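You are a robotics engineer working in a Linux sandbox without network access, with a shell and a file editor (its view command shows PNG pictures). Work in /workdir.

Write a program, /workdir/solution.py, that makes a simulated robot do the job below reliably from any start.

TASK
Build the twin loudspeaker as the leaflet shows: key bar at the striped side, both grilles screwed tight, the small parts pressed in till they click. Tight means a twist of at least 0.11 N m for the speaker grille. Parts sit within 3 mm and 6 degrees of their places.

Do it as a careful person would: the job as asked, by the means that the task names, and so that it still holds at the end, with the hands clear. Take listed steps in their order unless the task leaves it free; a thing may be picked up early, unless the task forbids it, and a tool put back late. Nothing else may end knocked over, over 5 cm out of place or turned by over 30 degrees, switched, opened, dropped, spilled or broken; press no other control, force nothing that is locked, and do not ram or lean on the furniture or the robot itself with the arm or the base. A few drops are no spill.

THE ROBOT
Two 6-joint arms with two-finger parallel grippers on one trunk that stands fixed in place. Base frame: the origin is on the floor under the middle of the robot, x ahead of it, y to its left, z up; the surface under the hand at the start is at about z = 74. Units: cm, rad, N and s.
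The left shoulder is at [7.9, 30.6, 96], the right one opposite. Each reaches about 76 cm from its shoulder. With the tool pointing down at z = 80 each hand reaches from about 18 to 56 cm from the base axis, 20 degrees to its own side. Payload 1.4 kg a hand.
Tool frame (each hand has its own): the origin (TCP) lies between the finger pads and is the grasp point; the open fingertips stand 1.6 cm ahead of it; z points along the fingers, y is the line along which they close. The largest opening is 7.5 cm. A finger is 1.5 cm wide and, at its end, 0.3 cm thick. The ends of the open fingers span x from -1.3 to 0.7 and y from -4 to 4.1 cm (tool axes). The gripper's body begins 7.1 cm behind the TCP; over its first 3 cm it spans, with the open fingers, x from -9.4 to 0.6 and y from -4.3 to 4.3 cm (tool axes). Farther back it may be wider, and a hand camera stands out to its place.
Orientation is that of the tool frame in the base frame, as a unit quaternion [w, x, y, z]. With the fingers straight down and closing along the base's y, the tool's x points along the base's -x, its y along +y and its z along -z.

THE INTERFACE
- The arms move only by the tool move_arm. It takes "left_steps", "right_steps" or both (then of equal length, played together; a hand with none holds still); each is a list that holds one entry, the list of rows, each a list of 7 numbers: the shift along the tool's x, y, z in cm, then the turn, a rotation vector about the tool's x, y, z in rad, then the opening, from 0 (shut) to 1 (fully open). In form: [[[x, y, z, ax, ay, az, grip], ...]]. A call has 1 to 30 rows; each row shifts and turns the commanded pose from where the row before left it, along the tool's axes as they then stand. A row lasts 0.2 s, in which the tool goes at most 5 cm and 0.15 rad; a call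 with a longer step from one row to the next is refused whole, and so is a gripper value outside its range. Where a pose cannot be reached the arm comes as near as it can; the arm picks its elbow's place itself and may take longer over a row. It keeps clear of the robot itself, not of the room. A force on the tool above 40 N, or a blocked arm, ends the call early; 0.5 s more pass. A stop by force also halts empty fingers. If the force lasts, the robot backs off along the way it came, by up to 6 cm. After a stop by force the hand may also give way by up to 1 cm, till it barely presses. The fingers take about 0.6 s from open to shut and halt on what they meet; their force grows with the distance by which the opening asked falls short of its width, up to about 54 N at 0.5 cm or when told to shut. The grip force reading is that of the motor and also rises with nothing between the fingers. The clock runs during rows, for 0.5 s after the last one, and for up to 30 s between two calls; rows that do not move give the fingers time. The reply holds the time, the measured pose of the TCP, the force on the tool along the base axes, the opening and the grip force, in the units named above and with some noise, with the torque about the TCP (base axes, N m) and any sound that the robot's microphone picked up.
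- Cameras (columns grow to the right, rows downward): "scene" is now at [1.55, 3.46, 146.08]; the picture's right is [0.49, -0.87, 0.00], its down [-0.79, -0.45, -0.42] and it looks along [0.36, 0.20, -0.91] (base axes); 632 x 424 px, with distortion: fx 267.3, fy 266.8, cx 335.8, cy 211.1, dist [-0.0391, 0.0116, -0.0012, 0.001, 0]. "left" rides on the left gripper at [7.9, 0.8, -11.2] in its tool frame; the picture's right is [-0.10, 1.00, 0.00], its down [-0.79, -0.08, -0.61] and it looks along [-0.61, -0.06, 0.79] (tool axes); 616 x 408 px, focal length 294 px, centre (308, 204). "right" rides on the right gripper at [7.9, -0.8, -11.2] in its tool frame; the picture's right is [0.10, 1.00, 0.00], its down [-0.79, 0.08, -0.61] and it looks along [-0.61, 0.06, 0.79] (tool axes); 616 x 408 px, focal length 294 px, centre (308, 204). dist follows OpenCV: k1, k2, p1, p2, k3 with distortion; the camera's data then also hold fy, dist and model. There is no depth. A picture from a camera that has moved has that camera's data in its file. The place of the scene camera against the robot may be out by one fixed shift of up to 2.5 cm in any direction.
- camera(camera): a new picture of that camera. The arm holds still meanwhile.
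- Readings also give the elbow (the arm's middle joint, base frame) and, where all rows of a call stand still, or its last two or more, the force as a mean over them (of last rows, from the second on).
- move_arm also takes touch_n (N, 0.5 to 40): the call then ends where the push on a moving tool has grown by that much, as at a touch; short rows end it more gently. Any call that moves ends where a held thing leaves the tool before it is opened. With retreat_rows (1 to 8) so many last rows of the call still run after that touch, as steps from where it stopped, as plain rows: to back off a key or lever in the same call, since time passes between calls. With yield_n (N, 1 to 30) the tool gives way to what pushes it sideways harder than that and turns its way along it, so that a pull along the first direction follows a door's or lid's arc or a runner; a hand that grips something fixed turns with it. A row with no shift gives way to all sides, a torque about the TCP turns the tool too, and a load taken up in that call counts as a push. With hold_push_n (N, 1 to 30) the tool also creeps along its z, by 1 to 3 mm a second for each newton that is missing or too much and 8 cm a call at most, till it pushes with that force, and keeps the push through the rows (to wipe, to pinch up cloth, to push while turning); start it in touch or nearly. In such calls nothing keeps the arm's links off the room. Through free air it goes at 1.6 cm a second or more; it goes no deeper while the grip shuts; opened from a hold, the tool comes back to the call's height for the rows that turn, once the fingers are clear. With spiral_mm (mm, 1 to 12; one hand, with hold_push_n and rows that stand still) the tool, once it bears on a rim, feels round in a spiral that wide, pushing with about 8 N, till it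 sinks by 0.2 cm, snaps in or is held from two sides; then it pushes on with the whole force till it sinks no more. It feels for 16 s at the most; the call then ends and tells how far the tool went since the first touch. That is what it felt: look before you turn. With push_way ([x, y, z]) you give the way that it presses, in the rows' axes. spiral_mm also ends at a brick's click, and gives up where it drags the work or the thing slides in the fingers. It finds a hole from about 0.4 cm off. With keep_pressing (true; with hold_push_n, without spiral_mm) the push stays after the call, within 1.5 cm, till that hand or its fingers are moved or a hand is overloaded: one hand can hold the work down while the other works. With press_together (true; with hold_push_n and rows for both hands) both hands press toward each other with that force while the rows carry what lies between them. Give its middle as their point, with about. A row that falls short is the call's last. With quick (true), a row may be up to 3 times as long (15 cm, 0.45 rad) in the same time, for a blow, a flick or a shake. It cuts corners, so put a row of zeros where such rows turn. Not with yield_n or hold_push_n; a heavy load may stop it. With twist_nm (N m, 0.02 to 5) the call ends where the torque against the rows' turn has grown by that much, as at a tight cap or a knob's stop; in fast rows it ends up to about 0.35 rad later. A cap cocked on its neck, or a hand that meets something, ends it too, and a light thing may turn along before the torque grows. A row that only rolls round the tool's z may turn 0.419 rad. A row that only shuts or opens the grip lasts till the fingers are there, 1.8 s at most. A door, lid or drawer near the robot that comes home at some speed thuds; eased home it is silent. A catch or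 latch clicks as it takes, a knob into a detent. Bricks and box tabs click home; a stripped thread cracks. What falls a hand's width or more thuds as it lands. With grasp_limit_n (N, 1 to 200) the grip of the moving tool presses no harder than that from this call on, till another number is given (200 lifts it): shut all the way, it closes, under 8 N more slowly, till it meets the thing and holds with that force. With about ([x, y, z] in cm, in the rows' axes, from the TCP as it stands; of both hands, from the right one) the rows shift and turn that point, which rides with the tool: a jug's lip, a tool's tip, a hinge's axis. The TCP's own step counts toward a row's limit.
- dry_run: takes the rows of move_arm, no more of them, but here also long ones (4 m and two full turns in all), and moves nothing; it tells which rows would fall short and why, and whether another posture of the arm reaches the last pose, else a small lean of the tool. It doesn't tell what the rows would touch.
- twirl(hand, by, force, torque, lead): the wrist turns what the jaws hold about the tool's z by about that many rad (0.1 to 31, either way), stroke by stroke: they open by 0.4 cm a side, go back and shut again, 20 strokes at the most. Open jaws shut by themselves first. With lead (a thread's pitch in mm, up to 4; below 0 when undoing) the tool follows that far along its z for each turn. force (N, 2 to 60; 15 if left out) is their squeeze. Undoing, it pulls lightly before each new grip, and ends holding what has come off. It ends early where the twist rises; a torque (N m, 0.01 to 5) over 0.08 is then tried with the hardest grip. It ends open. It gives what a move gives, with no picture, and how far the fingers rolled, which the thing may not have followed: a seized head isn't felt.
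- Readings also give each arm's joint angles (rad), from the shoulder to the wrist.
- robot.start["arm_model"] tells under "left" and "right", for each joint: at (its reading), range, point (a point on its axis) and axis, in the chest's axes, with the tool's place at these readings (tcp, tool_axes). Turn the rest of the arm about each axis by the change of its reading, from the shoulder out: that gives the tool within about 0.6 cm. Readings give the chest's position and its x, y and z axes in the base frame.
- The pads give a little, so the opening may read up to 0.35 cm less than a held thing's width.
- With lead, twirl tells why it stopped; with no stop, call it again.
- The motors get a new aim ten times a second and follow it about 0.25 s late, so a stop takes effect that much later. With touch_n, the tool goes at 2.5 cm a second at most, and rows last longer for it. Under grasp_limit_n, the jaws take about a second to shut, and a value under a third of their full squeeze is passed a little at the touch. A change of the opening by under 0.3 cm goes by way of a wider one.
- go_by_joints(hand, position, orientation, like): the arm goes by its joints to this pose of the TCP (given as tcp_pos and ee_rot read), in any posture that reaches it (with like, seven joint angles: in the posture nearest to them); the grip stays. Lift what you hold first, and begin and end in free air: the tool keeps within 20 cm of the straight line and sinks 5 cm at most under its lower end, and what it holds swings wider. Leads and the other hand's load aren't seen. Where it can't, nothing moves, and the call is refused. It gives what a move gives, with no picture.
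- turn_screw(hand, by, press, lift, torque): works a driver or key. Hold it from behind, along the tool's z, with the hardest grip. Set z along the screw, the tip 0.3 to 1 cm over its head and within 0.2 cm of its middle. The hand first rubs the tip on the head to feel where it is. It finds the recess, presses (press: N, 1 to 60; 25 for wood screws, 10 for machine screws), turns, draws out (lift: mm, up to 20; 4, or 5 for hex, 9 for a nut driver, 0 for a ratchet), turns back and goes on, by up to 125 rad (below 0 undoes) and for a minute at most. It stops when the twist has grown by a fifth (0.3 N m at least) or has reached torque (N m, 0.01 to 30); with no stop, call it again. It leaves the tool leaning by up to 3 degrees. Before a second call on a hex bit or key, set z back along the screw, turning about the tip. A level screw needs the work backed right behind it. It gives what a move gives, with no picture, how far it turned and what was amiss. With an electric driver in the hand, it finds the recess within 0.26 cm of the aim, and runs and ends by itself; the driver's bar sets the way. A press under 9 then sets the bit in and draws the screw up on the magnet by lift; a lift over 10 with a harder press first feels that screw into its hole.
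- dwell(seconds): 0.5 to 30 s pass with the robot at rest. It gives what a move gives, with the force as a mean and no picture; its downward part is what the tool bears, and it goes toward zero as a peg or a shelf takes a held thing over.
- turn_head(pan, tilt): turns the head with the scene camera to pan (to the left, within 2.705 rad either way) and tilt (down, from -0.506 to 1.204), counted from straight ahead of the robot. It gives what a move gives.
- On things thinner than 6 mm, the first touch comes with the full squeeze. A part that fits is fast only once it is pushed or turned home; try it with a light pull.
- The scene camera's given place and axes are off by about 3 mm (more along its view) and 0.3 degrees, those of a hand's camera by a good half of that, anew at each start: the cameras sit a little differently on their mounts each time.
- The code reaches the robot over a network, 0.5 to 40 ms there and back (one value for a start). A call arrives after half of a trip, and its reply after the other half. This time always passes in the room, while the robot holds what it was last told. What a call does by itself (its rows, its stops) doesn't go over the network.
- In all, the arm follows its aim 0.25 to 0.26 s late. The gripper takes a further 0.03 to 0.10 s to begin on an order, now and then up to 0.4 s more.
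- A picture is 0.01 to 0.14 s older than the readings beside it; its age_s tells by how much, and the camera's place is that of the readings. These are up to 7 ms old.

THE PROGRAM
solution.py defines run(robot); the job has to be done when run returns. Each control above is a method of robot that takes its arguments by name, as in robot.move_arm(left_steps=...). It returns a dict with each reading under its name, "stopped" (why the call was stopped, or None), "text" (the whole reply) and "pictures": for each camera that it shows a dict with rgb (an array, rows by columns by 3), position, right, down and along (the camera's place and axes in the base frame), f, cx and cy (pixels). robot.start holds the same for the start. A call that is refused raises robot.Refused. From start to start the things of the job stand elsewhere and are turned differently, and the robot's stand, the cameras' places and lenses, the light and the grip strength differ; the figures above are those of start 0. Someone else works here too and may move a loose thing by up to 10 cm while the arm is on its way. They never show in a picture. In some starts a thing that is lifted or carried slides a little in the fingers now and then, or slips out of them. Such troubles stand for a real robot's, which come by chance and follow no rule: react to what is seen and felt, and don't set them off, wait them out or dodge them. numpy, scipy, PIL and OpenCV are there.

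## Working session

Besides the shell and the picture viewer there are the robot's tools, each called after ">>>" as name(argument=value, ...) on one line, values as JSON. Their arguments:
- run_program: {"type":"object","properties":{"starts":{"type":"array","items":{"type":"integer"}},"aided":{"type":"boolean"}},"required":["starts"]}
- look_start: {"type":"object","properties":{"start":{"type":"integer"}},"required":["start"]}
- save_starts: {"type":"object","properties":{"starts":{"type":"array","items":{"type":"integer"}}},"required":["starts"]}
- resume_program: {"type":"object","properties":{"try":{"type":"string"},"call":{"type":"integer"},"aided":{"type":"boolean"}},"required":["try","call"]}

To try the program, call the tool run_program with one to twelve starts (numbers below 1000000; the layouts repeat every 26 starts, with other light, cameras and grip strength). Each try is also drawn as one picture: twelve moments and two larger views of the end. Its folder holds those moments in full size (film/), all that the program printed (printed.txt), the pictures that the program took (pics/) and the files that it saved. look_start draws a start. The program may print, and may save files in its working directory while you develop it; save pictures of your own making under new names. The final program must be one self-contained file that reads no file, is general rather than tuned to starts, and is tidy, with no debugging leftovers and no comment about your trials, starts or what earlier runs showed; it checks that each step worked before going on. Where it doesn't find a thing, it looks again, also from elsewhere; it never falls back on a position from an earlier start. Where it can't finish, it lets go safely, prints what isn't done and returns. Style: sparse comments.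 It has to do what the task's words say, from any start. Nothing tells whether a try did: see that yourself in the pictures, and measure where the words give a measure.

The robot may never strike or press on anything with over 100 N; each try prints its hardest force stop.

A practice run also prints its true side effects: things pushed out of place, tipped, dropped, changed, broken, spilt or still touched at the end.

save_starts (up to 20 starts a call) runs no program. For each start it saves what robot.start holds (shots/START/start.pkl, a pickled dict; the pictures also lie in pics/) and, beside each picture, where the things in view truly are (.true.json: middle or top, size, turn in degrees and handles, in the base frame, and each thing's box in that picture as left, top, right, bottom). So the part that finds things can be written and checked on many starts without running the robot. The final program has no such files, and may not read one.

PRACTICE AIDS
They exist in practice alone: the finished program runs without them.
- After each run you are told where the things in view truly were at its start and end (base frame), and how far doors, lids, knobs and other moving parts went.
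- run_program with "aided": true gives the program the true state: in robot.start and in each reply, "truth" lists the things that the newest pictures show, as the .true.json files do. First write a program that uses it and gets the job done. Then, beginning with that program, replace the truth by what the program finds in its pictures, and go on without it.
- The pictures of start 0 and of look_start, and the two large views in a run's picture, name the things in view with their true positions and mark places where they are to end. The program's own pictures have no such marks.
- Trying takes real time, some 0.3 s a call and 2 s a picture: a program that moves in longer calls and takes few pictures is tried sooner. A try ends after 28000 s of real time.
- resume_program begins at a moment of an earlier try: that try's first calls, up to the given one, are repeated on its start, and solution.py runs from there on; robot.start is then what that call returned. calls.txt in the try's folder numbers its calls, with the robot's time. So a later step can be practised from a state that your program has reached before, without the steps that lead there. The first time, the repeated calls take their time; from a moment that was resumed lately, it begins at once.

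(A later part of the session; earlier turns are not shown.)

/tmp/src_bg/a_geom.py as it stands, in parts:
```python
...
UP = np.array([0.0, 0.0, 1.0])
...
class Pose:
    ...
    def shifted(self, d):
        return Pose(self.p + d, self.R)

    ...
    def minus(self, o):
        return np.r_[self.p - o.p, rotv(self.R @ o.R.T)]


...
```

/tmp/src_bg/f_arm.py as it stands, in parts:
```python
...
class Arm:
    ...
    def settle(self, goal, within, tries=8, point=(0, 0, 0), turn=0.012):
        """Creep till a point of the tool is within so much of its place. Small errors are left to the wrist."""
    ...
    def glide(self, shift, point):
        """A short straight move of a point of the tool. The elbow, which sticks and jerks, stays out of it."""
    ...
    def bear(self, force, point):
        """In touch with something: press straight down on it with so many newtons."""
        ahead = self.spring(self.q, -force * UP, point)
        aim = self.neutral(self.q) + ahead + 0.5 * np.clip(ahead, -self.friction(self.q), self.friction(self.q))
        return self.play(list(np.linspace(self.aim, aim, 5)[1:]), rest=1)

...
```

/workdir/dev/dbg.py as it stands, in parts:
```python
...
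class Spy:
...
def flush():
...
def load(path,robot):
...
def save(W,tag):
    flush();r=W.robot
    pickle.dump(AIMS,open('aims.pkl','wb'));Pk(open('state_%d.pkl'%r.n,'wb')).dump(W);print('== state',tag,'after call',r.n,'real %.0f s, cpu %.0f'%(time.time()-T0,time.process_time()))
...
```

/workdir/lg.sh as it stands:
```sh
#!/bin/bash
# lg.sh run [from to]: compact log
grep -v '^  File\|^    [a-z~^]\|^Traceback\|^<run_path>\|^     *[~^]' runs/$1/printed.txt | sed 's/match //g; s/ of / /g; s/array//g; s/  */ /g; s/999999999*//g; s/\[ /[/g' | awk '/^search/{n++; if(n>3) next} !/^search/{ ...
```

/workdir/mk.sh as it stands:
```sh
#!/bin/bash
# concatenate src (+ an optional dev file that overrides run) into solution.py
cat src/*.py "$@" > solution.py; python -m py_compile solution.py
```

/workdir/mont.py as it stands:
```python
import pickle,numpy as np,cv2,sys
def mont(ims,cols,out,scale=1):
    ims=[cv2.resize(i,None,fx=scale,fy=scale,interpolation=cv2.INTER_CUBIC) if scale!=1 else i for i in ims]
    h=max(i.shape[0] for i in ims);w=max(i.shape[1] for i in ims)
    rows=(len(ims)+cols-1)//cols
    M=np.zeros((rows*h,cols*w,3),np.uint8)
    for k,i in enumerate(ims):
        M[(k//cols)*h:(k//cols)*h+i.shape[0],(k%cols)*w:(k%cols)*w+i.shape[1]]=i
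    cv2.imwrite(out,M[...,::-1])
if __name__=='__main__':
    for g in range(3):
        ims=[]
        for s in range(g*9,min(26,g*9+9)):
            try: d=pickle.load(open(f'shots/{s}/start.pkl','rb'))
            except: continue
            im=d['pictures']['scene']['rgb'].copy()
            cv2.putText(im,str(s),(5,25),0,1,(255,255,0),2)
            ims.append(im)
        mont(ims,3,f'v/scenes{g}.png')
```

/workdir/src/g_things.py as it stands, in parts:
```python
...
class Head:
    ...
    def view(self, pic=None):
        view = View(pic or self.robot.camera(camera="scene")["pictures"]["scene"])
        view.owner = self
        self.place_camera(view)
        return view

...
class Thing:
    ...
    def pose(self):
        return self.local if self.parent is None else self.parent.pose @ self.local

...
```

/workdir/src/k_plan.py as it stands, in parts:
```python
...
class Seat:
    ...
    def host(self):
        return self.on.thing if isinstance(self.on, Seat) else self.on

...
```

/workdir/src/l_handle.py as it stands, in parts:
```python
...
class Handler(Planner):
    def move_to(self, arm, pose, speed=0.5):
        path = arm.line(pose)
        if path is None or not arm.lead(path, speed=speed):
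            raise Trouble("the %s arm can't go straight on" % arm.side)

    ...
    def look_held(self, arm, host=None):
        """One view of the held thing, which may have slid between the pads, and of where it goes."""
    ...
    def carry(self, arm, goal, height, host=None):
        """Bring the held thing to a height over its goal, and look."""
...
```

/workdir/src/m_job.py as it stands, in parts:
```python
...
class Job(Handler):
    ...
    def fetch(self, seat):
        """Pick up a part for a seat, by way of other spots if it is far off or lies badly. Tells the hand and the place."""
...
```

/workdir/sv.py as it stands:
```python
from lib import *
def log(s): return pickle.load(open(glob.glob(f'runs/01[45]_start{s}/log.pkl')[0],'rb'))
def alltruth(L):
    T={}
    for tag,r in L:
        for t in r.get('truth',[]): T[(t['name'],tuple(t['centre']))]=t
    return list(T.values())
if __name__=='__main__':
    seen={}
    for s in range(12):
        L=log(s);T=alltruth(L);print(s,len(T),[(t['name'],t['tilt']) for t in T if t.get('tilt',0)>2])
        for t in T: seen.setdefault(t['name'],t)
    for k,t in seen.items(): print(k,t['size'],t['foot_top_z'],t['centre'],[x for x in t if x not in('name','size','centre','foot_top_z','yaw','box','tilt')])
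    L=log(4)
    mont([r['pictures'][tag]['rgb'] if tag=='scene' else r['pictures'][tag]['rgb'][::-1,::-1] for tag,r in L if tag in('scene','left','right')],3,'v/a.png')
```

```bash
cd /workdir && ./lg.sh 030_start5 | grep -n "fit radio" ; ./lg.sh 030_start5 | sed -n '/fit amplifier/,$p' | head -90; ls runs | tr '\n' ' '; ls runs/030_start5 | grep -v '^[ov]0' | tr '\n' ' '
```

```text
107:fit radio at 40.0, -33.1 right pitch -0 cost 1.2 short 0.0
150:fit radio at 40.3, -11.9 right pitch -0 cost 1.0 short 0.0
193:fit radio at 39.9, -12.1 right pitch 10 cost 1.0 short 0.0
200:fit radio at 39.9, -12.1 right pitch 10 cost 1.0 short 0.0
246:fit radio at 39.0, -12.2 left pitch 26 cost 1.2 short 0.0
fit amplifier at 42.4, 53.9 left pitch 10 cost 0.3 short 0.0
 grip miss [1.03 -0.37 0.68] width 2.17 2.2 25.4 480
 hosts [0.71 259] [5] held 0.56 215 1 [0.69 -0.01 1.79] [-0.65 -0.15 -15.25] 484
 hosts [0.70 253] [0] held 0.56 214 0 [0.7 -0.01 1.78] [0.21 -0.11 -14.95] 487
 aligned [0.03 -0.08 11.65] [0.21 -0.15 -0.09] 487
 lowered [-0.17 0.14 1.31] [0.35 0.09 -0.09] to 0.76 488
 down [-0.15 0.08 1.1 ] [0.34 0.07 -0.1 ] 489
 bore 3 [-0.43 -0.24 0.93] [1. -0.8 2.2] 490
 hosts [0.71 253] [4] seated? [0.59 244, 0.59 245] [0, 1] [([0.2, 0.1, 0.9, 0.2, -1.2, -0.2]), ([-0.1, 0.1, 0.8, 0.1, -0.1, -0.1])] 495
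== state amplifier after call 495 real 952 s, cpu 278
fit radio at 40.0, -33.1 right pitch -0 cost 1.2 short 0.0
 grip miss [-0.24 -0.11 0.65] width 2.11 2.24 25.4 505
 hosts [0.81 229, 0.37 233] [1, 2] held 0.60 116 1 [-0.06 -0.01 2.39] [0.33 0.17 -14.98] 510
 hosts [0.75 224, 0.26 220] [3, 1] held 0.59 115 1 [-0.04 -0.01 2.4 ] [-0.13 -0.44 -15.15] 517
 hosts [0.75 225, 0.30 203] [1, 3] held 0.58 116 1 [-0.03 -0.01 2.4 ] [-0.78 -0.51 -15.07] 526
 aligned [-0.46 -0.49 8.23] [-0.27 -0.91 0.04] 529
 lowered [-0.45 -0.49 5.25] [-0.33 -0.87 0.04] to -0.87 530
 hosts [0.77 228, 0.27 197] [7, 5] held 0.61 116 0 [-0.03 -0.01 2.4 ] [-0.14 -1.22 -15.03] 531
 blocked [-0. -1.65 5.74] [-0.28 -1.2 -0.11] 531
 hosts [0.77 226, 0.30 213] [6, 2] held 0.60 115 0 [-0.02 -0.01 2.4 ] [0.27 -1.36 -14.99] 534
 hosts [0.77 229, 0.31 213] [1, 1] held 0.58 115 0 [-0.02 -0.01 2.4 ] [0.33 -1.76 -14.88] 543
 aligned [-0.3 -0.47 8.98] [0.9 -1.16 0.22] 547
 lowered [-0.27 0.28 4.88] [1. -1.07 0.23] to -0.87 548
 hosts [0.76 230, 0.24 202] [5, 3] held 0.63 116 0 [-0.02 -0.01 2.4 ] [1.2 -1.11 -14.71] 549
 blocked [-0.16 -0.62 5.04] [1.06 -1.27 0.22] 549
 hosts [0.77 231, 0.22 214] [5, 2] held 0.57 116 0 [-0.02 -0.01 2.4 ] [1.35 -1.63 -14.75] 559
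 hosts [0.76 228, 0.29 210] [3, 3] held 0.58 117 0 [-0.02 -0.01 2.4 ] [1.71 -1.93 -14.94] 568
 aligned [0.15 -0.59 8.87] [2.15 -1.84 0.06] 576
 lowered [0.81 -0.33 4.51] [2.08 -1.79 0.02] to -0.87 577
 hosts [0.76 228, 0.25 200] [7, 3] held 0.61 116 0 [-0.02 -0.01 2.4 ] [2.35 -1.7 -14.91] 578
 blocked [-0.05 -0.56 5.04] [2.13 -1.99 0.09] 578
 hosts [0.76 227, 0.30 214] [2, 3] held 0.59 116 0 [-0.02 -0.01 2.4 ] [2.64 -1.81 -15.23] 588
 hosts [0.77 223, 0.29 214] [3, 4] held 0.59 115 0 [-0.02 -0.01 2.4 ] [2.87 -1.94 -15.38] 597
 aligned [-1.54 0.02 7.7 ] [3.14 -2.07 0.27] 605
 lowered [-0.53 1.01 4.66] [3.38 -2.26 0.26] to -0.87 606
 hosts [0.77 226, 0.24 203] [3, 5] held 0.61 116 0 [-0.02 -0.01 2.4 ] [3.71 -2. -14.81] 607
 blocked [-0.03 -0.09 5.21] [3.43 -2.47 0.19] 607
 hosts [0.76 230, 0.28 214] [5, 5] held 0.58 117 0 [-0.02 -0.01 2.4 ] [3.51 -2.55 -14.92] 617
 hosts [0.76 230, 0.27 215] [1, 4] held 0.58 116 0 [-0.02 -0.01 2.4 ] [3.51 -2.6 -14.91] 626
 aligned [0.84 -0.61 8.23] [3.1 -3.05 0.22] 634
 lowered [1.63 -0.32 4.57] [3.05 -3.03 0.18] to -0.87 635
 hosts [0.77 225, 0.24 203] [3, 5] held 0.60 116 0 [-0.02 -0.01 2.4 ] [3.46 -2.7 -14.82] 636
 blocked [0.21 0.16 4.78] [3.09 -3.13 0.24] 636
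 hosts [0.78 223, 0.25 215] [8, 7] held 0.59 116 0 [-0.01 -0.01 2.4 ] [3.11 -2.22 -15.3 ] 646
 hosts [0.77 224, 0.26 215] [3, 7] held 0.58 115 0 [-0.01 -0.01 2.4 ] [3.24 -2.07 -14.99] 655
 aligned [-2.69 0.24 9.52] [3.19 -1.64 0.18] 663
 lowered [-1.37 1.19 5.21] [3.32 -1.87 0.17] to -0.87 664
 hosts [0.77 225, 0.25 201] [2, 6] held 0.61 115 0 [-0.02 -0.01 2.4 ] [3.54 -1.56 -15.01] 665
 blocked [-0.55 -0.17 5.37] [3.31 -2.01 -0.03] 665
Trying again: the radio doesn't go in.
 666
 held 0.84 116 1 [-0.02 -0.01 2.4 ] [0.36 0.14 -179.87] 670
 set down [3.2 1.23 -0.95] [0.13 -0.44 0.06]
fit radio at 40.3, -11.9 right pitch -0 cost 1.0 short 0.0
 grip miss [0.44 0.3 0.03] width 2.09 2.24 25.1 685
 hosts [0.81 236, 0.35 213] [3, 3] held 0.63 118 0 [0.14 -0.01 2.33] [-0.03 -0.21 -15.52] 690
 hosts [0.76 223, 0.31 222] [3, 4] held 0.61 118 0 [0.14 -0.01 2.33] [0.3 0.09 -14.9 ] 697
 hosts [0.76 224, 0.30 216] [0, 0] held 0.59 119 0 [0.14 -0.01 2.33] [0.67 -0.29 -15.03] 700
 aligned [-0.22 -0.12 8.96] [0.72 -0.55 0.03] 703
 lowered [-0. 0.65 5.45] [0.91 -0.55 -0.04] to -0.87 704
 hosts [0.76 222, 0.26 205] [4, 5] held 0.59 120 0 [0.15 -0.01 2.34] [0.92 -0.79 -15.15] 705
 blocked [0.02 -0.02 5.8 ] [0.83 -0.91 -0.17] 705
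 hosts [0.76 224, 0.30 216] [4, 2] held 0.60 120 0 [0.16 -0.01 2.34] [0.88 -1.22 -14.75] 709
 hosts [0.77 223, 0.24 215] [1, 1] held 0.59 120 0 [0.16 -0.01 2.34] [1.23 -1.43 -15.04] 713
 aligned [-0.31 -0.41 9.85] [1.06 -1.52 0.27] 721
 lowered [0.62 0.37 5.18] [1.16 -1.6 0.23] to -0.87 722
 hosts [0.74 223, 0.24 206] [2, 2] held 0.61 120 0 [0.17 -0.01 2.35] [1.35 -1.64 -14.89] 723
 blocked [0.27 0.17 5.59] [1.13 -1.81 0.12] 723
 hosts [0.76 226, 0.26 215] [2, 6] held 0.61 120 0 [0.17 -0.01 2.35] [1.18 -1.13 -14.89] 733
 hosts [0.76 225, 0.30 216] [2, 2] held 0.60 120 0 [0.17 -0.01 2.35] [1.29 -1.37 -14.66] 742
 aligned [1.57 0.41 9.13] [1.49 -1.84 -0.32] 750
 lowered [1. 0.37 5.07] [1.42 -1.62 -0.31] to -0.87 751
 hosts [0.74 223, 0.24 205] [3, 3] held 0.61 120 0 [0.17 -0.01 2.35] [1.59 -1.6 -15.47] 752
 blocked [0.26 -0.04 5.54] [1.38 -1.8 -0.46] 752
 hosts [0.77 220, 0.29 215] [4, 4] held 0.60 120 0 [0.18 -0.01 2.35] [1.23 -1.36 -15.1 ] 762
 hosts [0.76 221, 0.30 215] [0, 3] held 0.61 119 0 [0.18 -0. 2.35] [1.23 -1.48 -15.03] 771
 aligned [-1.16 0.52 9.04] [1.15 -1.24 0.01] 778
 lowered [-0.78 0.77 5.32] [1.03 -1.17 0. ] to -0.87 779
 hosts [0.76 222, 0.25 206] [2, 4] held 0.63 120 0 [0.18 -0. 2.35] [1.17 -1.36 -15.1 ] 780
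 blocked [0.32 0.08 5.46] [1. -1.51 -0.07] 780
 hosts [0.75 227, 0.27 216] [9, 6] held 0.60 119 0 [0.19 -0. 2.35] [0.76 -1.99 -15.11] 790
 hosts [0.75 227, 0.32 216] [0, 4] held 0.61 119 0 [0.19 -0. 2.35] [1.01 -1.39 -15.06] 799
 aligned [1.52 -0.72 8.76] [0.59 -1.69 0.04] 807
 lowered [1.73 -0.56 5.15] [0.54 -1.66 0.04] to -0.87 808
 hosts [0.75 224, 0.25 206] [2, 3] held 0.63 120 0 [0.19 -0. 2.35] [0.83 -1.74 -15.01] 809
 blocked [0.57 0.15 5.63] [0.61 -1.84 0.07] 809
 hosts [0.76 218, 0.30 216] [8, 5] held 0.61 119 0 [0.19 -0. 2.35] [0.79 -1.3 -14.89] 819
 hosts [0.65 219, 0.12 227] [1, 2] held 0.61 119 0 [0.19 -0. 2.35] [1.01 -0.85 -15.25] 827
 aligned [-2.11 -0.44 8.75] [1.45 -0.75 0.09] 835
 lowered [-1.23 0.84 5.46] [1.72 -0.85 0.08] to -0.87 836
002_start1 004_start16 005_start0 006_start0 007_start19 008_start20 008_start25 009_start0 010_start0 011_start0 012_start1 013_start2 013_start8 014_start0 014_start1 014_start10 014_start11 014_start2 014_start3 014_start4 014_start5 014_start6 014_start7 014_start8 014_start9 015_start2 015_start4 016_start1 016_start2 016_start3 016_start8 017_start2 018_start2 019_start2 020_start2 021_start2 022_start2 023_start2 024_start2 025_start2 026_start2 027_start2 028_start2 029_start2 030_start0 030_start14 030_start5 030_start7 aims.pkl calls.txt film film.png o1007.jpg o1016.jpg o1026.jpg o1036.jpg o1045.jpg o1055.jpg o1061.jpg o1069.jpg o1072.jpg o1074.jpg o1076.jpg o1081.jpg o1088.jpg o1093.jpg o1096.jpg o1100.jpg o1102.jpg o1106.jpg o1108.jpg o1111.jpg o1119.jpg o1126.jpg o1128.jpg o1132.jpg o1134.jpg o1144.jpg o1153.jpg o1163.jpg o1173.jpg o1175.jpg pics printed.txt solution.py state_1178.pkl state_215.pkl state_256.pkl state_282.pkl state_422.pkl state_454.pkl state_495.pkl v1007.pkl v1016.pkl v1026.pkl v1036.pkl v1045.pkl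 v1055.pkl v1061.pkl v1069.pkl v1072.pkl v1074.pkl v1076.pkl v1081.pkl v1088.pkl v1093.pkl v1096.pkl v1100.pkl v1102.pkl v1106.pkl v1108.pkl v1111.pkl v1119.pkl v1126.pkl v1128.pkl v1132.pkl v1134.pkl v1144.pkl v1153.pkl v1163.pkl v1173.pkl v1175.pkl 
```

```bash
cd /workdir && cat zo.py; cat p1.py; ./lg.sh 030_start7 | sed -n '/fit radio/,$p' | head -40
```

```text
# zoomed crops around the fingertips: zo.py run n n ...
import sys,glob,cv2,numpy as np,pickle
from mont import mont
ns=[];import os;D=int(os.environ.get('D',0))
for a in sys.argv[1:]:
    if 'start' in a: d=glob.glob('runs/'+a)[0]
    elif '-' in a:
        lo,hi=map(int,a.split('-'));ns+=[(d,n) for n in sorted(int(f[-8:-4]) for f in glob.glob(d+'/o*.jpg')) if lo<=n<=hi]
    else: ns.append((d,min((int(f[-8:-4]) for f in glob.glob(d+'/o*.jpg')),key=lambda n:abs(n-int(a)))))
ims=[]
for d,n in ns:
    raw=cv2.imdecode(pickle.load(open(d+'/v%04d.pkl'%n,'rb'))['rgb'],1)[:300][::-1,::-1]
    raw=(255*(raw/255.)**.75).astype(np.uint8);o=cv2.imread(d+'/o%04d.jpg'%n)[...,::-1]
    a=cv2.resize(raw[70+D:200+D,243:373],None,fx=2.4,fy=2.4,interpolation=cv2.INTER_CUBIC);b=cv2.resize(o[105+D*3//2:300+D*3//2,364:559],None,fx=1.6,fy=1.6,interpolation=cv2.INTER_CUBIC)
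    im=np.vstack([a,b]);cv2.putText(im,str(n),(5,20),0,.7,(255,255,0),2);ims.append(im)
mont(ims,6 if len(ims)>6 else len(ims),'v/a.png')
from sv import *
from col2 import NAME
from truths import truth
import re
class Fake:
    n=0
    def __init__(s,L):
        s.start=L[0][1]
        for _,r in L: r.setdefault('text','')
def world(s):
    L=log(s if s<12 else 0);W=Job(Fake(L));r=[r for tag,r in L if tag=='scene'][2]
    for a in W.arms: a.note(L[2][1])
    v=W.head.view(r['pictures']['scene']);W.find_table(v)
    if s<12:
        W.find_leaflet(v);W.find_large(v)
        for g in W.find_small(v,W.things,200,False): W.note_down(v,g.name,g.pose,.3)
    else:
        for t in truth(s):
            n=NAME.get(t['name']) or {'volume knob':'knob'}.get(t['name'],'rack')
            W.add(n,flat(*t['centre'][:2],np.radians(t['yaw'])),.1)
    return W
def pick(W,t,g): W._t=t;g.arm.held=t;g.arm.hold=g;g.arm._g=g;print('      askew %.0f back %.1f open %.1f cost %.1f'%(np.degrees(norm(rotv(g.askew.R))),norm((g.point-t.kind.grips[0][0])[:2]),g.opening,g.cost)) if g.strain>2.5 else 0
def set_down(W,a,p): W._t.local=p.pose;a.held=None
def insert(W,a,p,seat,local):
    t=W._t;t.parent=seat.host;t.local=local;a.held=None
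    print('     %.1fs'%(time.time()-T[0])) if time.time()-T[0]>3 else 0;T[0]=time.time()
Job.pick,Job.set_down,Job.insert=pick,set_down,insert
import lib
Job.fit.__globals__['say']=lambda *a,**k: print(*a) if a[0]!='fit' or float(a[-1].split()[1])>3 else 0
T=[0]
if __name__=='__main__':
  np.set_printoptions(precision=1,suppress=True)
  for s in map(int,sys.argv[1:]):
    W=world(s);print('=====',s,W.named('case'),np.degrees(W.named('case')[0].pose.yaw).round());T[0]=time.time()
    W.plan=W.seats()
    try: W.bring_case()
    except Trouble as e: print('TROUBLE',e);continue
    T[0]=time.time()
    for seat in W.plan:
        if any(not t.fitted for t in W.named(seat.name)) and seat.host:
            try: W.fit(seat)
            except Trouble as e: print('TROUBLE',seat.name,e)
fit radio at 48.0, 24.0 left pitch 10 cost 0.2 short 0.0
 grip miss [-0.44 0.27 0.28] width 2.53 2.24 22.7 462
 hosts [0.79 264, 0.48 239] [2, 3] held 0.65 129 1 [0.19 -0. 2.37] [0.65 0.67 -158.47] 466
 hosts [0.76 258, 0.42 227] [7, 1] held 0.71 130 0 [0.2 -0. 2.38] [0.08 0.62 -157.96] 472
 aligned [0.48 0.33 9.1 ] [0.46 -0.02 0.21] 472
 lowered [1.07 -0.63 4.14] [0.36 0. 0.19] to -0.87 473
 hosts [0.74 259, 0.27 214] [3, 4] held 0.69 129 0 [0.19 -0. 2.37] [0.1 0.46 -158.01] 474
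 blocked [1.68 -1.11 4.59] [0.35 -0.06 0.19] 474
 hosts [0.75 258, 0.28 218] [1, 1] held 0.67 128 0 [0.2 -0. 2.37] [-0.32 0.61 -158.31] 478
 aligned [0.33 -0.01 8.19] [0.4 0.26 -0.08] 478
 lowered [0.8 -0.87 4.56] [0.32 0.14 -0.28] to -0.87 479
 hosts [0.74 262, 0.26 216] [2, 2] held 0.69 129 0 [0.2 -0.01 2.37] [-0.21 0.42 -158.53] 480
 blocked [0.84 -1.11 4.91] [0.28 0.15 -0.36] 480
 hosts [0.75 262, 0.28 217] [3, 8] held 0.69 130 0 [0.2 -0.01 2.37] [-0.6 0.45 -158.13] 484
 aligned [-0.58 -0.33 8.95] [0.25 0.43 0.03] 484
 lowered [0.14 -1.21 4.39] [0.19 0.41 0.07] to -0.87 485
 hosts [0.75 261, 0.24 216] [2, 2] held 0.69 129 0 [0.2 -0.01 2.37] [-0.47 0.26 -158.11] 486
 blocked [0.81 -1.43 4.88] [0.14 0.31 0.08] 486
 hosts [0.75 258, 0.27 217] [6, 1] held 0.68 130 0 [0.2 -0.01 2.37] [-0.24 0.48 -158.03] 489
 hosts [0.73 258, 0.28 218] [2, 1] held 0.68 130 0 [0.2 -0.01 2.36] [-0.15 0.53 -158.35] 491
 aligned [0.66 -0.01 8.67] [0.37 0.13 -0.18] 491
 lowered [1.19 -0.4 4.09] [0.46 0.19 -0.2 ] to -0.87 492
 hosts [0.74 258, 0.28 216] [7, 6] held 0.69 129 0 [0.2 -0.01 2.36] [-0.16 0.54 -158.4 ] 493
 blocked [1.67 -0.86 4.62] [0.37 0.14 -0.23] 493
 hosts [0.74 262, 0.27 217] [6, 9] held 0.67 130 0 [0.21 -0.01 2.36] [-0.94 0.28 -158.11] 503
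 hosts [0.75 262, 0.28 217] [3, 9] held 0.69 130 0 [0.21 -0.01 2.36] [-0.91 0.21 -158.07] 512
 aligned [-0.97 -0.51 8.95] [0.07 0.66 -0.1 ] 520
 lowered [0.45 -1.56 4.49] [-0.09 0.5 -0.07] to -0.87 521
 hosts [0.73 262, 0.26 213] [3, 1] held 0.69 129 0 [0.21 -0.01 2.36] [-0.71 -0.11 -158.24] 522
 blocked [0.82 -1.68 4.92] [-0.16 0.43 -0.04] 522
 hosts [0.74 258, 0.38 214] [2, 6] held 0.71 130 0 [0.21 -0.01 2.36] [0.25 -0.08 -157.7 ] 532
 hosts [0.76 257, 0.42 227] [0, 7] held 0.70 130 0 [0.22 -0.01 2.35] [0.83 -0.06 -157.9 ] 535
 aligned [2.25 0.43 8.85] [0.08 -0.64 0.29] 535
 lowered [4.6 -0.84 5.19] [-0.12 -1.12 0.3 ] to -0.87 536
 hosts [0.74 254, 0.25 227] [4, 5] held 0.71 129 0 [0.22 -0.01 2.35] [1.51 -0.49 -157.9 ] 537
 blocked [5.26 -1.16 5.43] [-0.12 -1.17 0.32] 537
Trying again: the radio doesn't go in.
 538
 held 0.69 128 0 [0.22 -0.01 2.35] [0.12 0.52 -179.84] 542
 set down [-0.47 -0.14 -0.3 ] [-0.26 0.27 0.06]
```

```bash
cd /workdir && for r in runs/01[89]* runs/02*; do if grep -q "radio" $r/printed.txt; then echo "== $r"; ./lg.sh $(basename $r) | sed -n '/fit radio/,/== state radio/p' | head -30; fi; done; cat start0/pics/*.true.json 2>/dev/null | head -5; ls shots | head -30; python - <<'E'
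import json,glob
for f in sorted(glob.glob('/workdir/shots/*/pics/000_scene.true.json'))[:3]:
    d=json.load(open(f))
    L=d if isinstance(d,list) else d.get('things',d)
    for t in L:
        if 'radio' in t['name'] or 'ampl' in t['name']: print(f,t)
E
```

```text
== runs/018_start2
== runs/019_start2
fit radio at 45.2, -34.6 right pitch 18 cost 1.0 short 0.0
 grip miss [-0.36 -0.06 0.1 ]
 width 2.1 2.24 21.7
 host 0.12 178 5 held 0.67 123 0 [0.79 0.01 2.44] [-3.24 2.97 -1.16]
 host 0.11 160 0 held 0.63 123 0 [0.79 0. 2.43] [-3.89 2.4 -1.2 ]
 miss [-0.47 -0.32 10.5 ] [-0.66 -0.25 0.15] 235
 host 0.12 165 0 held 0.64 123 0 [0.79 0. 2.42] [-4.44 2.58 -1.36]
 miss [0.48 1.09 13.04] [-1.2 -0.07 -0.01] 244
 host 0.11 159 3 held 0.62 123 0 [0.79 0. 2.42] [-5.43 3.69 -1.51]
 miss [-1.36 0.3 7.96] [-2.19 1.05 -0.17] 253
 lowered [-1.04 -0.22 0.67] [-0.21 0.3 0.12] 262
 #263 move_arm the right tool went since the first touch: [-0.01, 0.23, -0.38] | heard: snap | stopped in row 5 (right hand): it sank and bears again, or is held from two
 pushed [-0.81 5.09 -4.7 ] [4.25 -0.72 0.94] 263
 host 0.09 129 8 held 0.65 120 1 [0.8 0. 2.4] [1.02 2.23 -0.31]
 seen [-1.22 4.99 -4.72] [4.27 -0.45 0.92] 264
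 after 0.13 164 0.84 136
 left [-1.13 2.68 -2.5 ] [1.77 -3.92 -4.07] 267
== state radio after call 267 real 163 s, cpu 6
== runs/021_start2
fit radio at 45.2, -34.6 right pitch 10 cost 0.7 short 0.0
 grip miss [0.92 -0.38 0.02]
 width 2.11 2.24 21.0
 hosts [0.73 238, 0.49 168] [7, 3] held 0.63 119 1 [0.29 0.01 2.41] [0.36 -0.1 1.3 ]
 hosts [0.74 219, 0.49 166] [2, 1] held 0.65 120 0 [0.29 0.01 2.4 ] [-1.71 0.12 0.14]
 hosts [0.75 230, 0.51 168] [1, 4] held 0.64 118 0 [0.3 0.01 2.39] [-1.71 0.26 0.97]
 aligned [0.17 0.3 11.3 ] [-2.24 1.16 0.38] 260
 lowered [1.33 1.26 5.19] [-2.33 1.26 0.35] to -0.87 261
 hosts [0.73 216, 0.25 143] [5, 8] held 0.68 119 0 [0.3 0.01 2.38] [-2.28 1.18 1.24]
 blocked [0.89 1.85 6.41] [-2.27 1.25 0.37] 262
 hosts [0.73 217, 0.34 147] [2, 7] held 0.68 120 0 [0.31 0.01 2.38] [-3.08 1.98 0.88]
 hosts [0.72 218, 0.46 146] [2, 4] held 0.67 120 0 [0.31 0.01 2.38] [-3.18 1.92 1.05]
 aligned [-1.32 -1.16 7.81] [-3.26 1.97 0.22] 289
 lowered [-1.4 -1.09 1.95] [-3.35 2.09 -0. ] to -0.87 290
 #291 move_arm heard: snap
 bore 6 [-1.85 -1.15 -1.61] [0.2 -0.4 10.6] 291
 measured [0.74 243, 0.45 158] 0.78 149 [-0.16 -0.42 1.37] [0.59 -0.94 1.69] 296
== state radio after call 296 real 157 s, cpu 6
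0
1
10
11
12
13
14
15
16
17
18
19
2
20
21
22
23
24
25
3
4
5
6
7
8
9
/workdir/shots/0/pics/000_scene.true.json {'name': 'radio module', 'centre': [35.6, -8.2, 74.7], 'size': [1.8, 2.6, 1.4], 'yaw': -161.0, 'tilt': 0, 'foot_top_z': [74.0, 75.4], 'box': [423, 235, 432, 243]}
/workdir/shots/1/pics/000_scene.true.json {'name': 'amplifier board', 'centre': [47.7, 43.1, 74.7], 'size': [6.6, 4.6, 1.4], 'yaw': -156.0, 'tilt': 0, 'foot_top_z': [74.0, 75.4], 'box': [129, 214, 154, 242]}
/workdir/shots/1/pics/000_scene.true.json {'name': 'radio module', 'centre': [32.5, -8.2, 74.7], 'size': [1.8, 2.6, 1.4], 'yaw': 39.0, 'tilt': 0, 'foot_top_z': [74.0, 75.4], 'box': [357, 261, 371, 274]}
/workdir/shots/10/pics/000_scene.true.json {'name': 'amplifier board', 'centre': [52.6, 24.8, 74.7], 'size': [6.6, 4.6, 1.4], 'yaw': 31.0, 'tilt': 0, 'foot_top_z': [74.0, 75.4], 'box': [270, 175, 289, 195]}
/workdir/shots/10/pics/000_scene.true.json {'name': 'radio module', 'centre': [72.5, -21.6, 74.7], 'size': [1.8, 2.6, 1.4], 'yaw': 112.0, 'tilt': 0, 'foot_top_z': [74.0, 75.4], 'box': [416, 148, 423, 155]}
```

```bash
cd /workdir && python zo.py 030_start5 510 526 531 549 030_start7 472 474
```

```text
(no output)
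```

View /workdir/v/a.png

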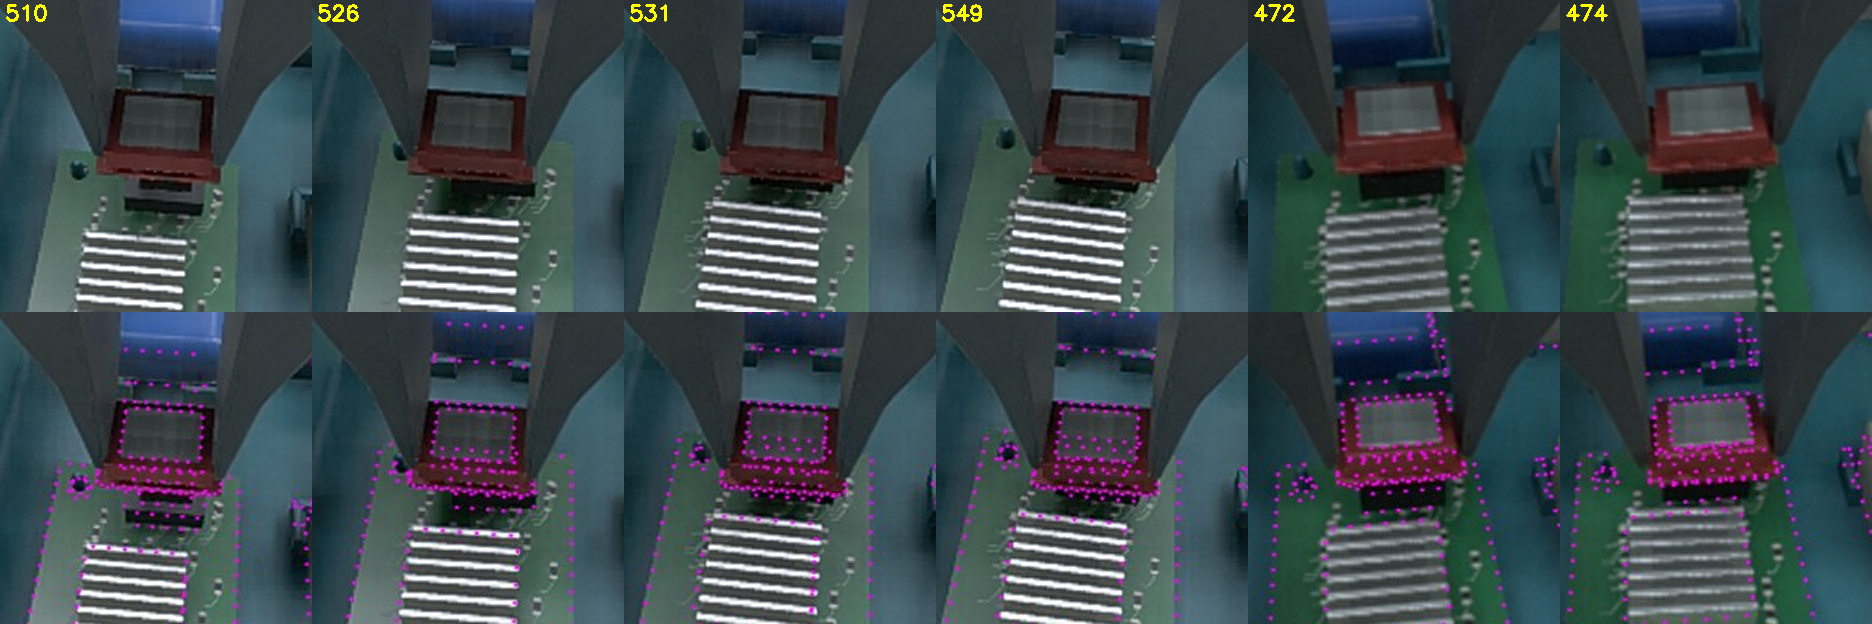

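```bash
cd /workdir && cat pin.py | head -40; cat ov.py; python - <<'E'
import cv2,pickle,numpy as np
from mont import mont
ims=[]
for d,n in (('030_start5',510),('030_start5',526),('030_start7',466)):
    d='runs/'+d
    raw=cv2.imdecode(pickle.load(open(d+'/v%04d.pkl'%n,'rb'))['rgb'],1)[:300][::-1,::-1]
    raw=(255*(raw/255.)**.7).astype(np.uint8);o=cv2.imread(d+'/o%04d.jpg'%n)[...,::-1]
    a=cv2.resize(raw[100:260,238:388],None,fx=4.2,fy=4.2,interpolation=cv2.INTER_CUBIC);b=cv2.resize(o[150:390,357:582],None,fx=2.8,fy=2.8,interpolation=cv2.INTER_CUBIC)
    ims.append(np.vstack([a,b]))
mont(ims,3,'v/a.png')
E
```

```text
from lib import *
import os
def loadv(f):
    d=pickle.load(open(f,'rb'));rgb=cv2.imdecode(d['rgb'],1)
    p,R=d['cam'];pic=dict(rgb=rgb,f=d['f'][0],fy=d['f'][1],cx=d['c'][0]+.5,cy=d['c'][1]+.5,position=p,right=R[:,0],down=R[:,1],along=R[:,2])
    if d['dist'] is not None: pic['dist']=d['dist']
    v=View(pic);v.blind=np.unpackbits(d['blind'])[:v.h*v.w].reshape(v.h,v.w)>0
    v.things=[(n,Pose(p,R),s,f_,h) for n,p,R,s,f_,h in d['things']];v.side=d['side']
    return v
if __name__=='__main__':
  ims=[];c=[]
  for f in sorted(glob.glob('runs/01[678]_start*/v*.pkl')):
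    d=pickle.load(open(f,'rb'))
    cs=[t for t in d['things'] if t[0]=='case' and t[3]]
    if not cs: continue
    case=Pose(cs[0][1],cs[0][2]);eye=case.inv(d['cam'][0])
    for a,b in ((1,1),(-1,-1),(1,-1),(-1,1)):
        P=np.array([4.8+a*2.7,-1.4+b*1.7,1.0])
        if not case_shape.__call__ : pass
        if KINDS['case'].shape.hides(P[None],eye)[0]: continue
        e=eye-P
        c.append((norm(e)/max(np.hypot(e[0],e[1])/norm(e),.1),f,a,b,case,P))
  c.sort(key=lambda x:x[0]);cnt={}
  for s,f,a,b,case,P in c:
    if cnt.get((a,b),0)>=(9 if a==b else 3): continue
    v=loadv(f);uv=v.project(case(P))
    if not v.clear(uv,25): continue
    cnt[(a,b)]=cnt.get((a,b),0)+1
    k=7;h=18
    # image with up = case z
    Q=case(P);r=unit(np.cross(UP,v.cam.p-Q));xs=np.arange(-1.2,1.2,1/100);zs=np.arange(2.6,-.2,-1/100)
    X,Z=np.meshgrid(xs,zs);W=Q+X[...,None]*r+(Z[...,None]-1.0)*UP
    im=cv2.remap((255*(np.clip(v.rgb*1.8,0,255)/255.)**.8).astype(np.uint8),v.project(W).astype(np.float32),None,cv2.INTER_CUBIC)
    for z in np.arange(0,2.6,.5):
        y=int((2.6-z)*100);cv2.line(im,(0,y),(20,y),(255,255,0),1);cv2.circle(im,(120,y),1,(255,0,0),-1);cv2.putText(im,'%.1f'%z,(22,y+4),0,.35,(255,255,0),1)
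    e=v.cam.p-Q
    cv2.putText(im,'%d,%d %s el%.0f'%(a,b,f[5:8]+f[-8:-4],np.degrees(np.arcsin(e[2]/norm(e)))),(60,14),0,.42,(255,255,0),1);ims.append(im)
    if len(ims)>=24: break
  mont(ims,6,'v/a.png')
import sys,glob,cv2,numpy as np
from mont import mont
d=glob.glob('runs/'+sys.argv[1])[0]
fs=[]
for a in sys.argv[2:]:
    if '-' in a:
        lo,hi=map(int,a.split('-'));fs+=[f for f in sorted(glob.glob(d+'/o*.jpg')) if lo<=int(f[-8:-4])<=hi]
    else: fs.append(d+'/o%04d.jpg'%int(a))
ims=[cv2.imread(f)[...,::-1] for f in fs]
n=len(ims);cols=1 if n==1 else 2 if n<=6 else 3
mont(ims,cols,'v/a.png',1 if n<=6 else 0.7)
print(n)
```

View /workdir/v/a.png

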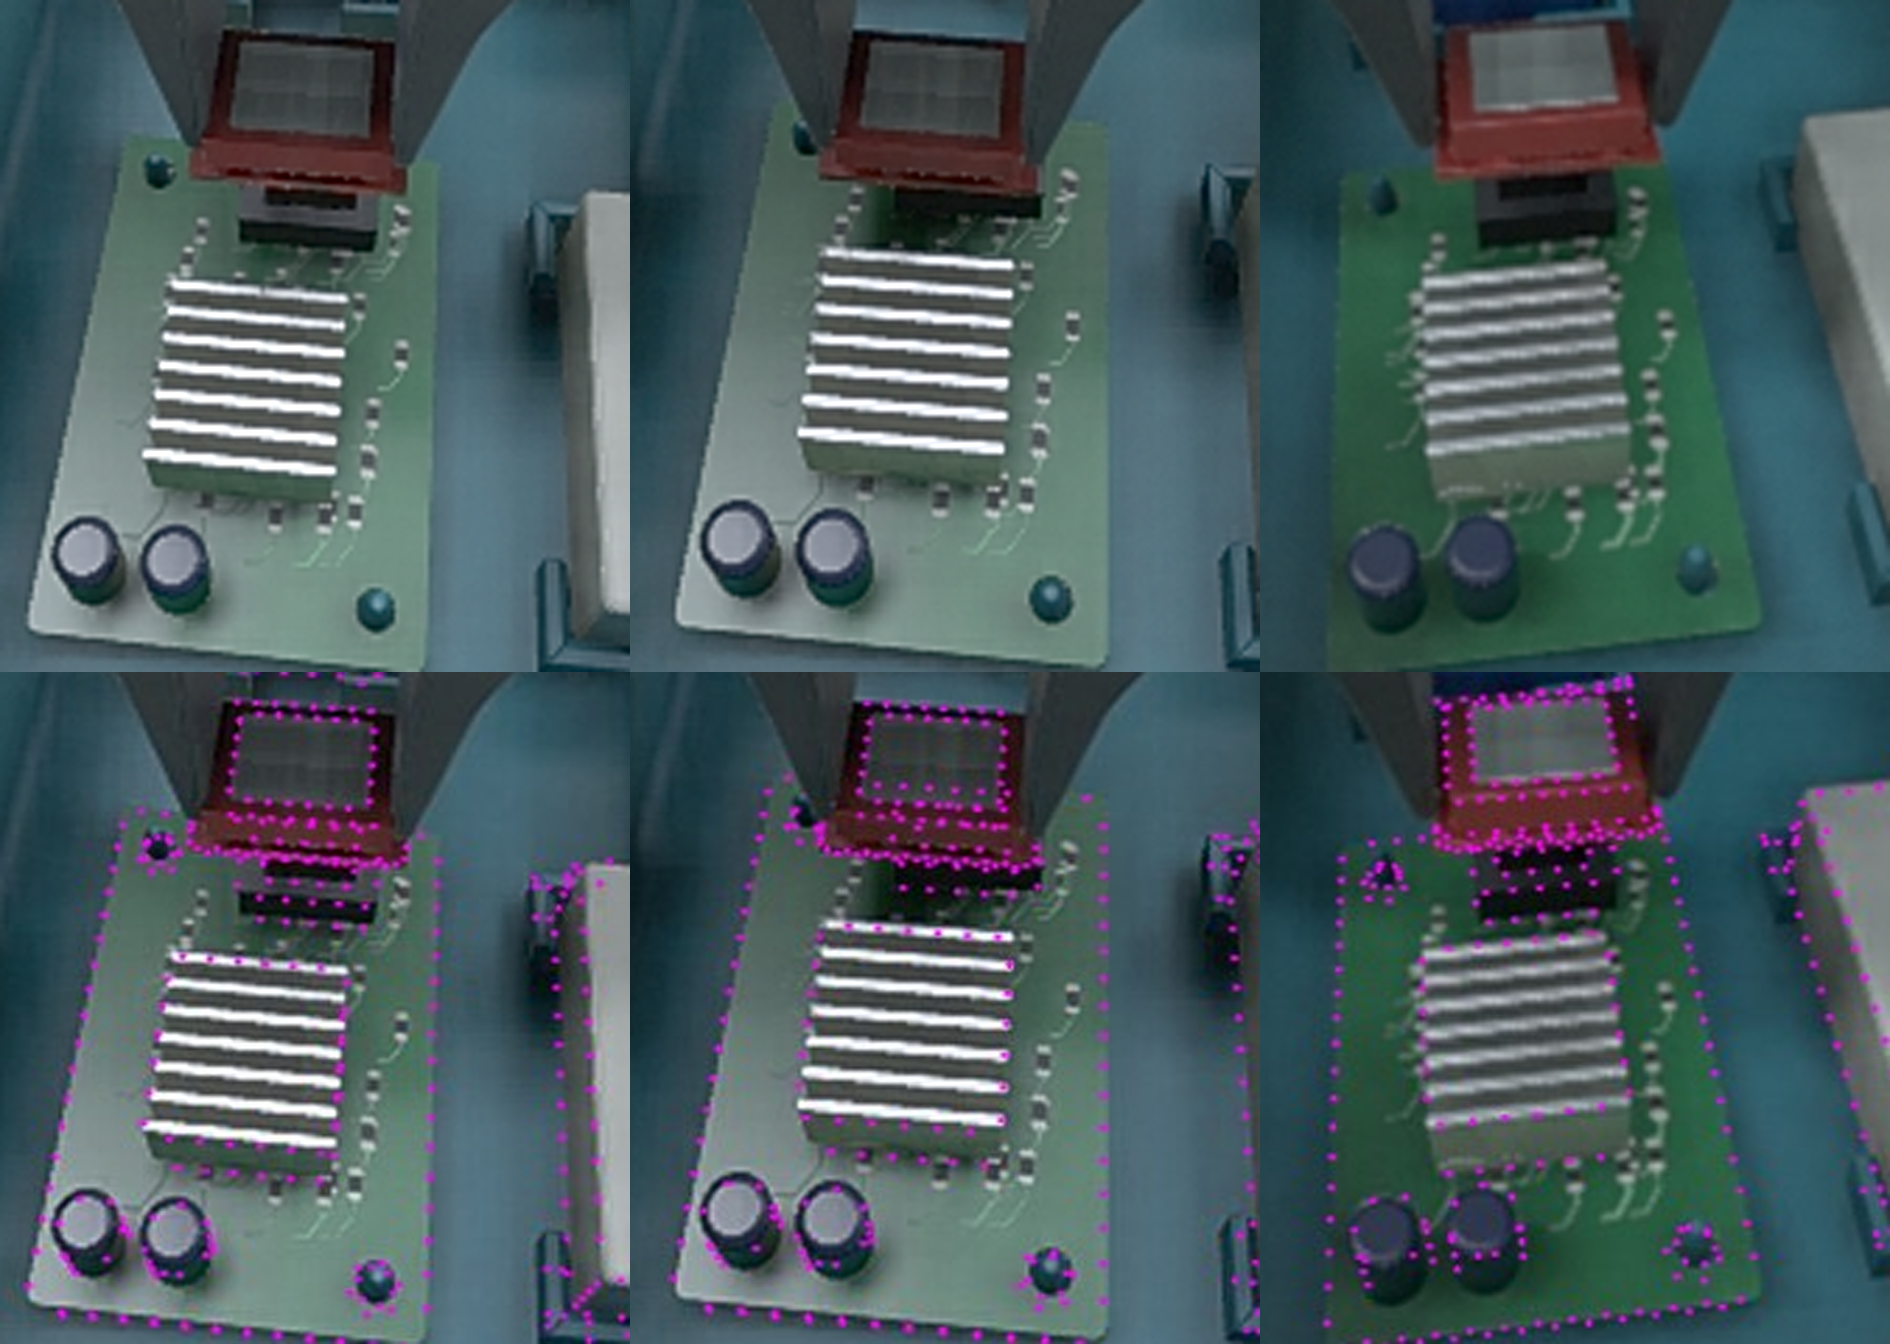

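```bash
cd /workdir && cat > dev/t3.py <<'E'
def run(robot):
    robot=Spy(robot);W=load('/workdir/runs/030_start5/state_495.pkl',robot)
    try:
        seat=W.plan[4]
        arm,place,local=W.fetch(seat);thing=arm.held;host=seat.host
        goal=lambda h:(host.pose@local@thing.local.inv).shifted(h*UP)
        miss=lambda:thing.pose.minus(host.pose@local)
        W.carry(arm,host.pose@local,seat.depth+1.5,host)
        W.move_to(arm,goal(seat.depth+.6))
        for again in range(3):
            arm.settle(goal(seat.depth+.25),[.05,.05,.11],point=thing.local.p,turn=np.array([.022,.022,.012]))
            if again<2: W.look_held(arm,host)
        print('aligned',miss()[:3]*10,np.degrees(miss()[3:]))
        arm.glide(-.09*UP-miss()[:3],thing.local.p)
        print('lowered',miss()[:3]*10,np.degrees(miss()[3:]),arm.force);save(W,'lowered')
        c=arm.clicks
        for f in (3,5,8,12,16):
            if arm.clicks==c:
                arm.bear(f,thing.local.p);print('bore',f,miss()[:3]*10,np.degrees(miss()[3:]),arm.force,robot.n);arm.view()
        arm.bear(1,thing.local.p);print('eased',miss()[:3]*10,np.degrees(miss()[3:]),arm.force,robot.n)
        W.look_held(arm,host);print('seen',miss()[:3]*10)
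    except Exception: traceback.print_exc();save(W,'failed')
    flush()
E
./mk.sh dev/dbg.py dev/t3.py
```

```text
(no output)
```

>>> resume_program(try="030_start5", call=495)

```text
start 5: the program ran to its end; ended at 971 s after 38 calls; force stops 0; side effects: twin radio is still touched; picture: runs/031_start5/film.png
truly, at the start (base frame, cm): speaker case middle [53.0, 15.0, 76.5], turned -90.0 degrees; battery pack middle [62.8, 24.0, 74.9], turned 90.0 degrees; amplifier board middle [62.2, 55.6, 74.7], turned -69.0 degrees; damping pad middle [59.7, 37.2, 75.0], turned -111.0 degrees; baffle plate middle [34.7, 34.3, 74.7], turned -67.0 degrees; speaker driver middle [34.7, 12.3, 75.5], turned 45.0 degrees; speaker driver middle [65.5, -1.9, 75.5], turned 91.0 degrees; radio module middle [40.0, -33.4, 74.7], turned 156.0 degrees; push rivet middle [65.4, -11.9, 75.0], turned -43.0 degrees; push rivet middle [29.0, -13.8, 75.0], turned 70.0 degrees; push rivet middle [42.7, -19.5, 75.0], turned 9.0 degrees; speaker grille middle [32.6, -27.7, 74.6], turned 104.0 degrees; speaker grille middle [53.9, -28.1, 74.6], turned -3.0 degrees; tweeter middle [58.0, -20.7, 75.1], turned 160.0 degrees; bass tube middle [35.0, -5.4, 75.7], turned 124.0 degrees; red button middle [66.7, 6.8, 74.8], turned -68.0 degrees
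truly, at the end (base frame, cm): speaker case middle [38.1, 11.8, 76.5], turned -15.0 degrees; battery pack middle [33.1, 11.8, 75.5], turned -15.0 degrees; amplifier board middle [42.4, 9.2, 75.6], turned -15.0 degrees; damping pad middle [34.4, 16.8, 75.6], turned 165.0 degrees; damping pad middle [44.0, 14.2, 75.6], turned 165.0 degrees; baffle plate middle [34.7, 34.3, 74.7], turned -67.0 degrees; speaker driver middle [47.9, 39.6, 75.5], turned 90.0 degrees; speaker driver middle [65.5, -1.9, 75.5], turned 91.0 degrees; radio module middle [40.4, 10.3, 75.8], turned -16.0 degrees; push rivet middle [65.4, -11.9, 75.0], turned -43.0 degrees; push rivet middle [62.1, 15.7, 75.0], turned 139.0 degrees; speaker grille middle [32.6, -27.7, 74.6], turned 104.0 degrees; speaker grille middle [53.9, -28.1, 74.6], turned -3.0 degrees; tweeter middle [58.0, -20.7, 75.1], turned 160.0 degrees; bass tube middle [35.0, -5.4, 75.7], turned 124.0 degrees; red button middle [66.7, 6.8, 74.8], turned -68.0 degrees
fit radio at 40.0, -33.1 right pitch -0 cost 1.2 short 0.0
  grip miss [0.8  0.15 0.81]  width 2.11 of 2.24 26.0 504
   hosts [match 0.79 of 224, match 0.36 of 239] [1, 2]   held match 0.60 of 120 0 [ 0.09 -0.    2.46] [ -0.11   0.75 -15.14] 509
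   hosts [match 0.76 of 224, match 0.31 of 221] [1, 1]   held match 0.57 of 121 0 [ 0.09 -0.01  2.46] [  0.04   0.48 -15.03] 518
   hosts [match 0.76 of 225, match 0.27 of 221] [2, 2]   held match 0.57 of 120 0 [ 0.08 -0.01  2.46] [ -0.01   0.19 -15.15] 521
aligned [ 0.19 -0.07  8.35] [ 0.34  0.12 -0.19]
lowered [0.49 0.54 4.88] [ 0.48  0.1  -0.19] [-0.4 -0.5  3. ]
== state lowered after call 527 real 536 s, cpu 3
bore 3 [-0.01  0.38  3.81] [ 0.52  0.26 -0.2 ] [-1.2 -2.   2.2] 528
  #530 move_arm heard: snap
bore 5 [-1.1   1.29 -0.32] [ 0.77  0.09 -0.05] [3.3 4.4 5.2] 530
eased [-1.17  2.08  0.42] [ 0.97 -0.23 -0.02] [1.9 3.1 3. ] 532
   hosts [match 0.76 of 217, match 0.26 of 205] [2, 5]   held match 0.70 of 120 1 [ 0.09 -0.01  2.46] [  0.83  -0.44 -15.27] 533
seen [-0.43  0.53  0.73]
```

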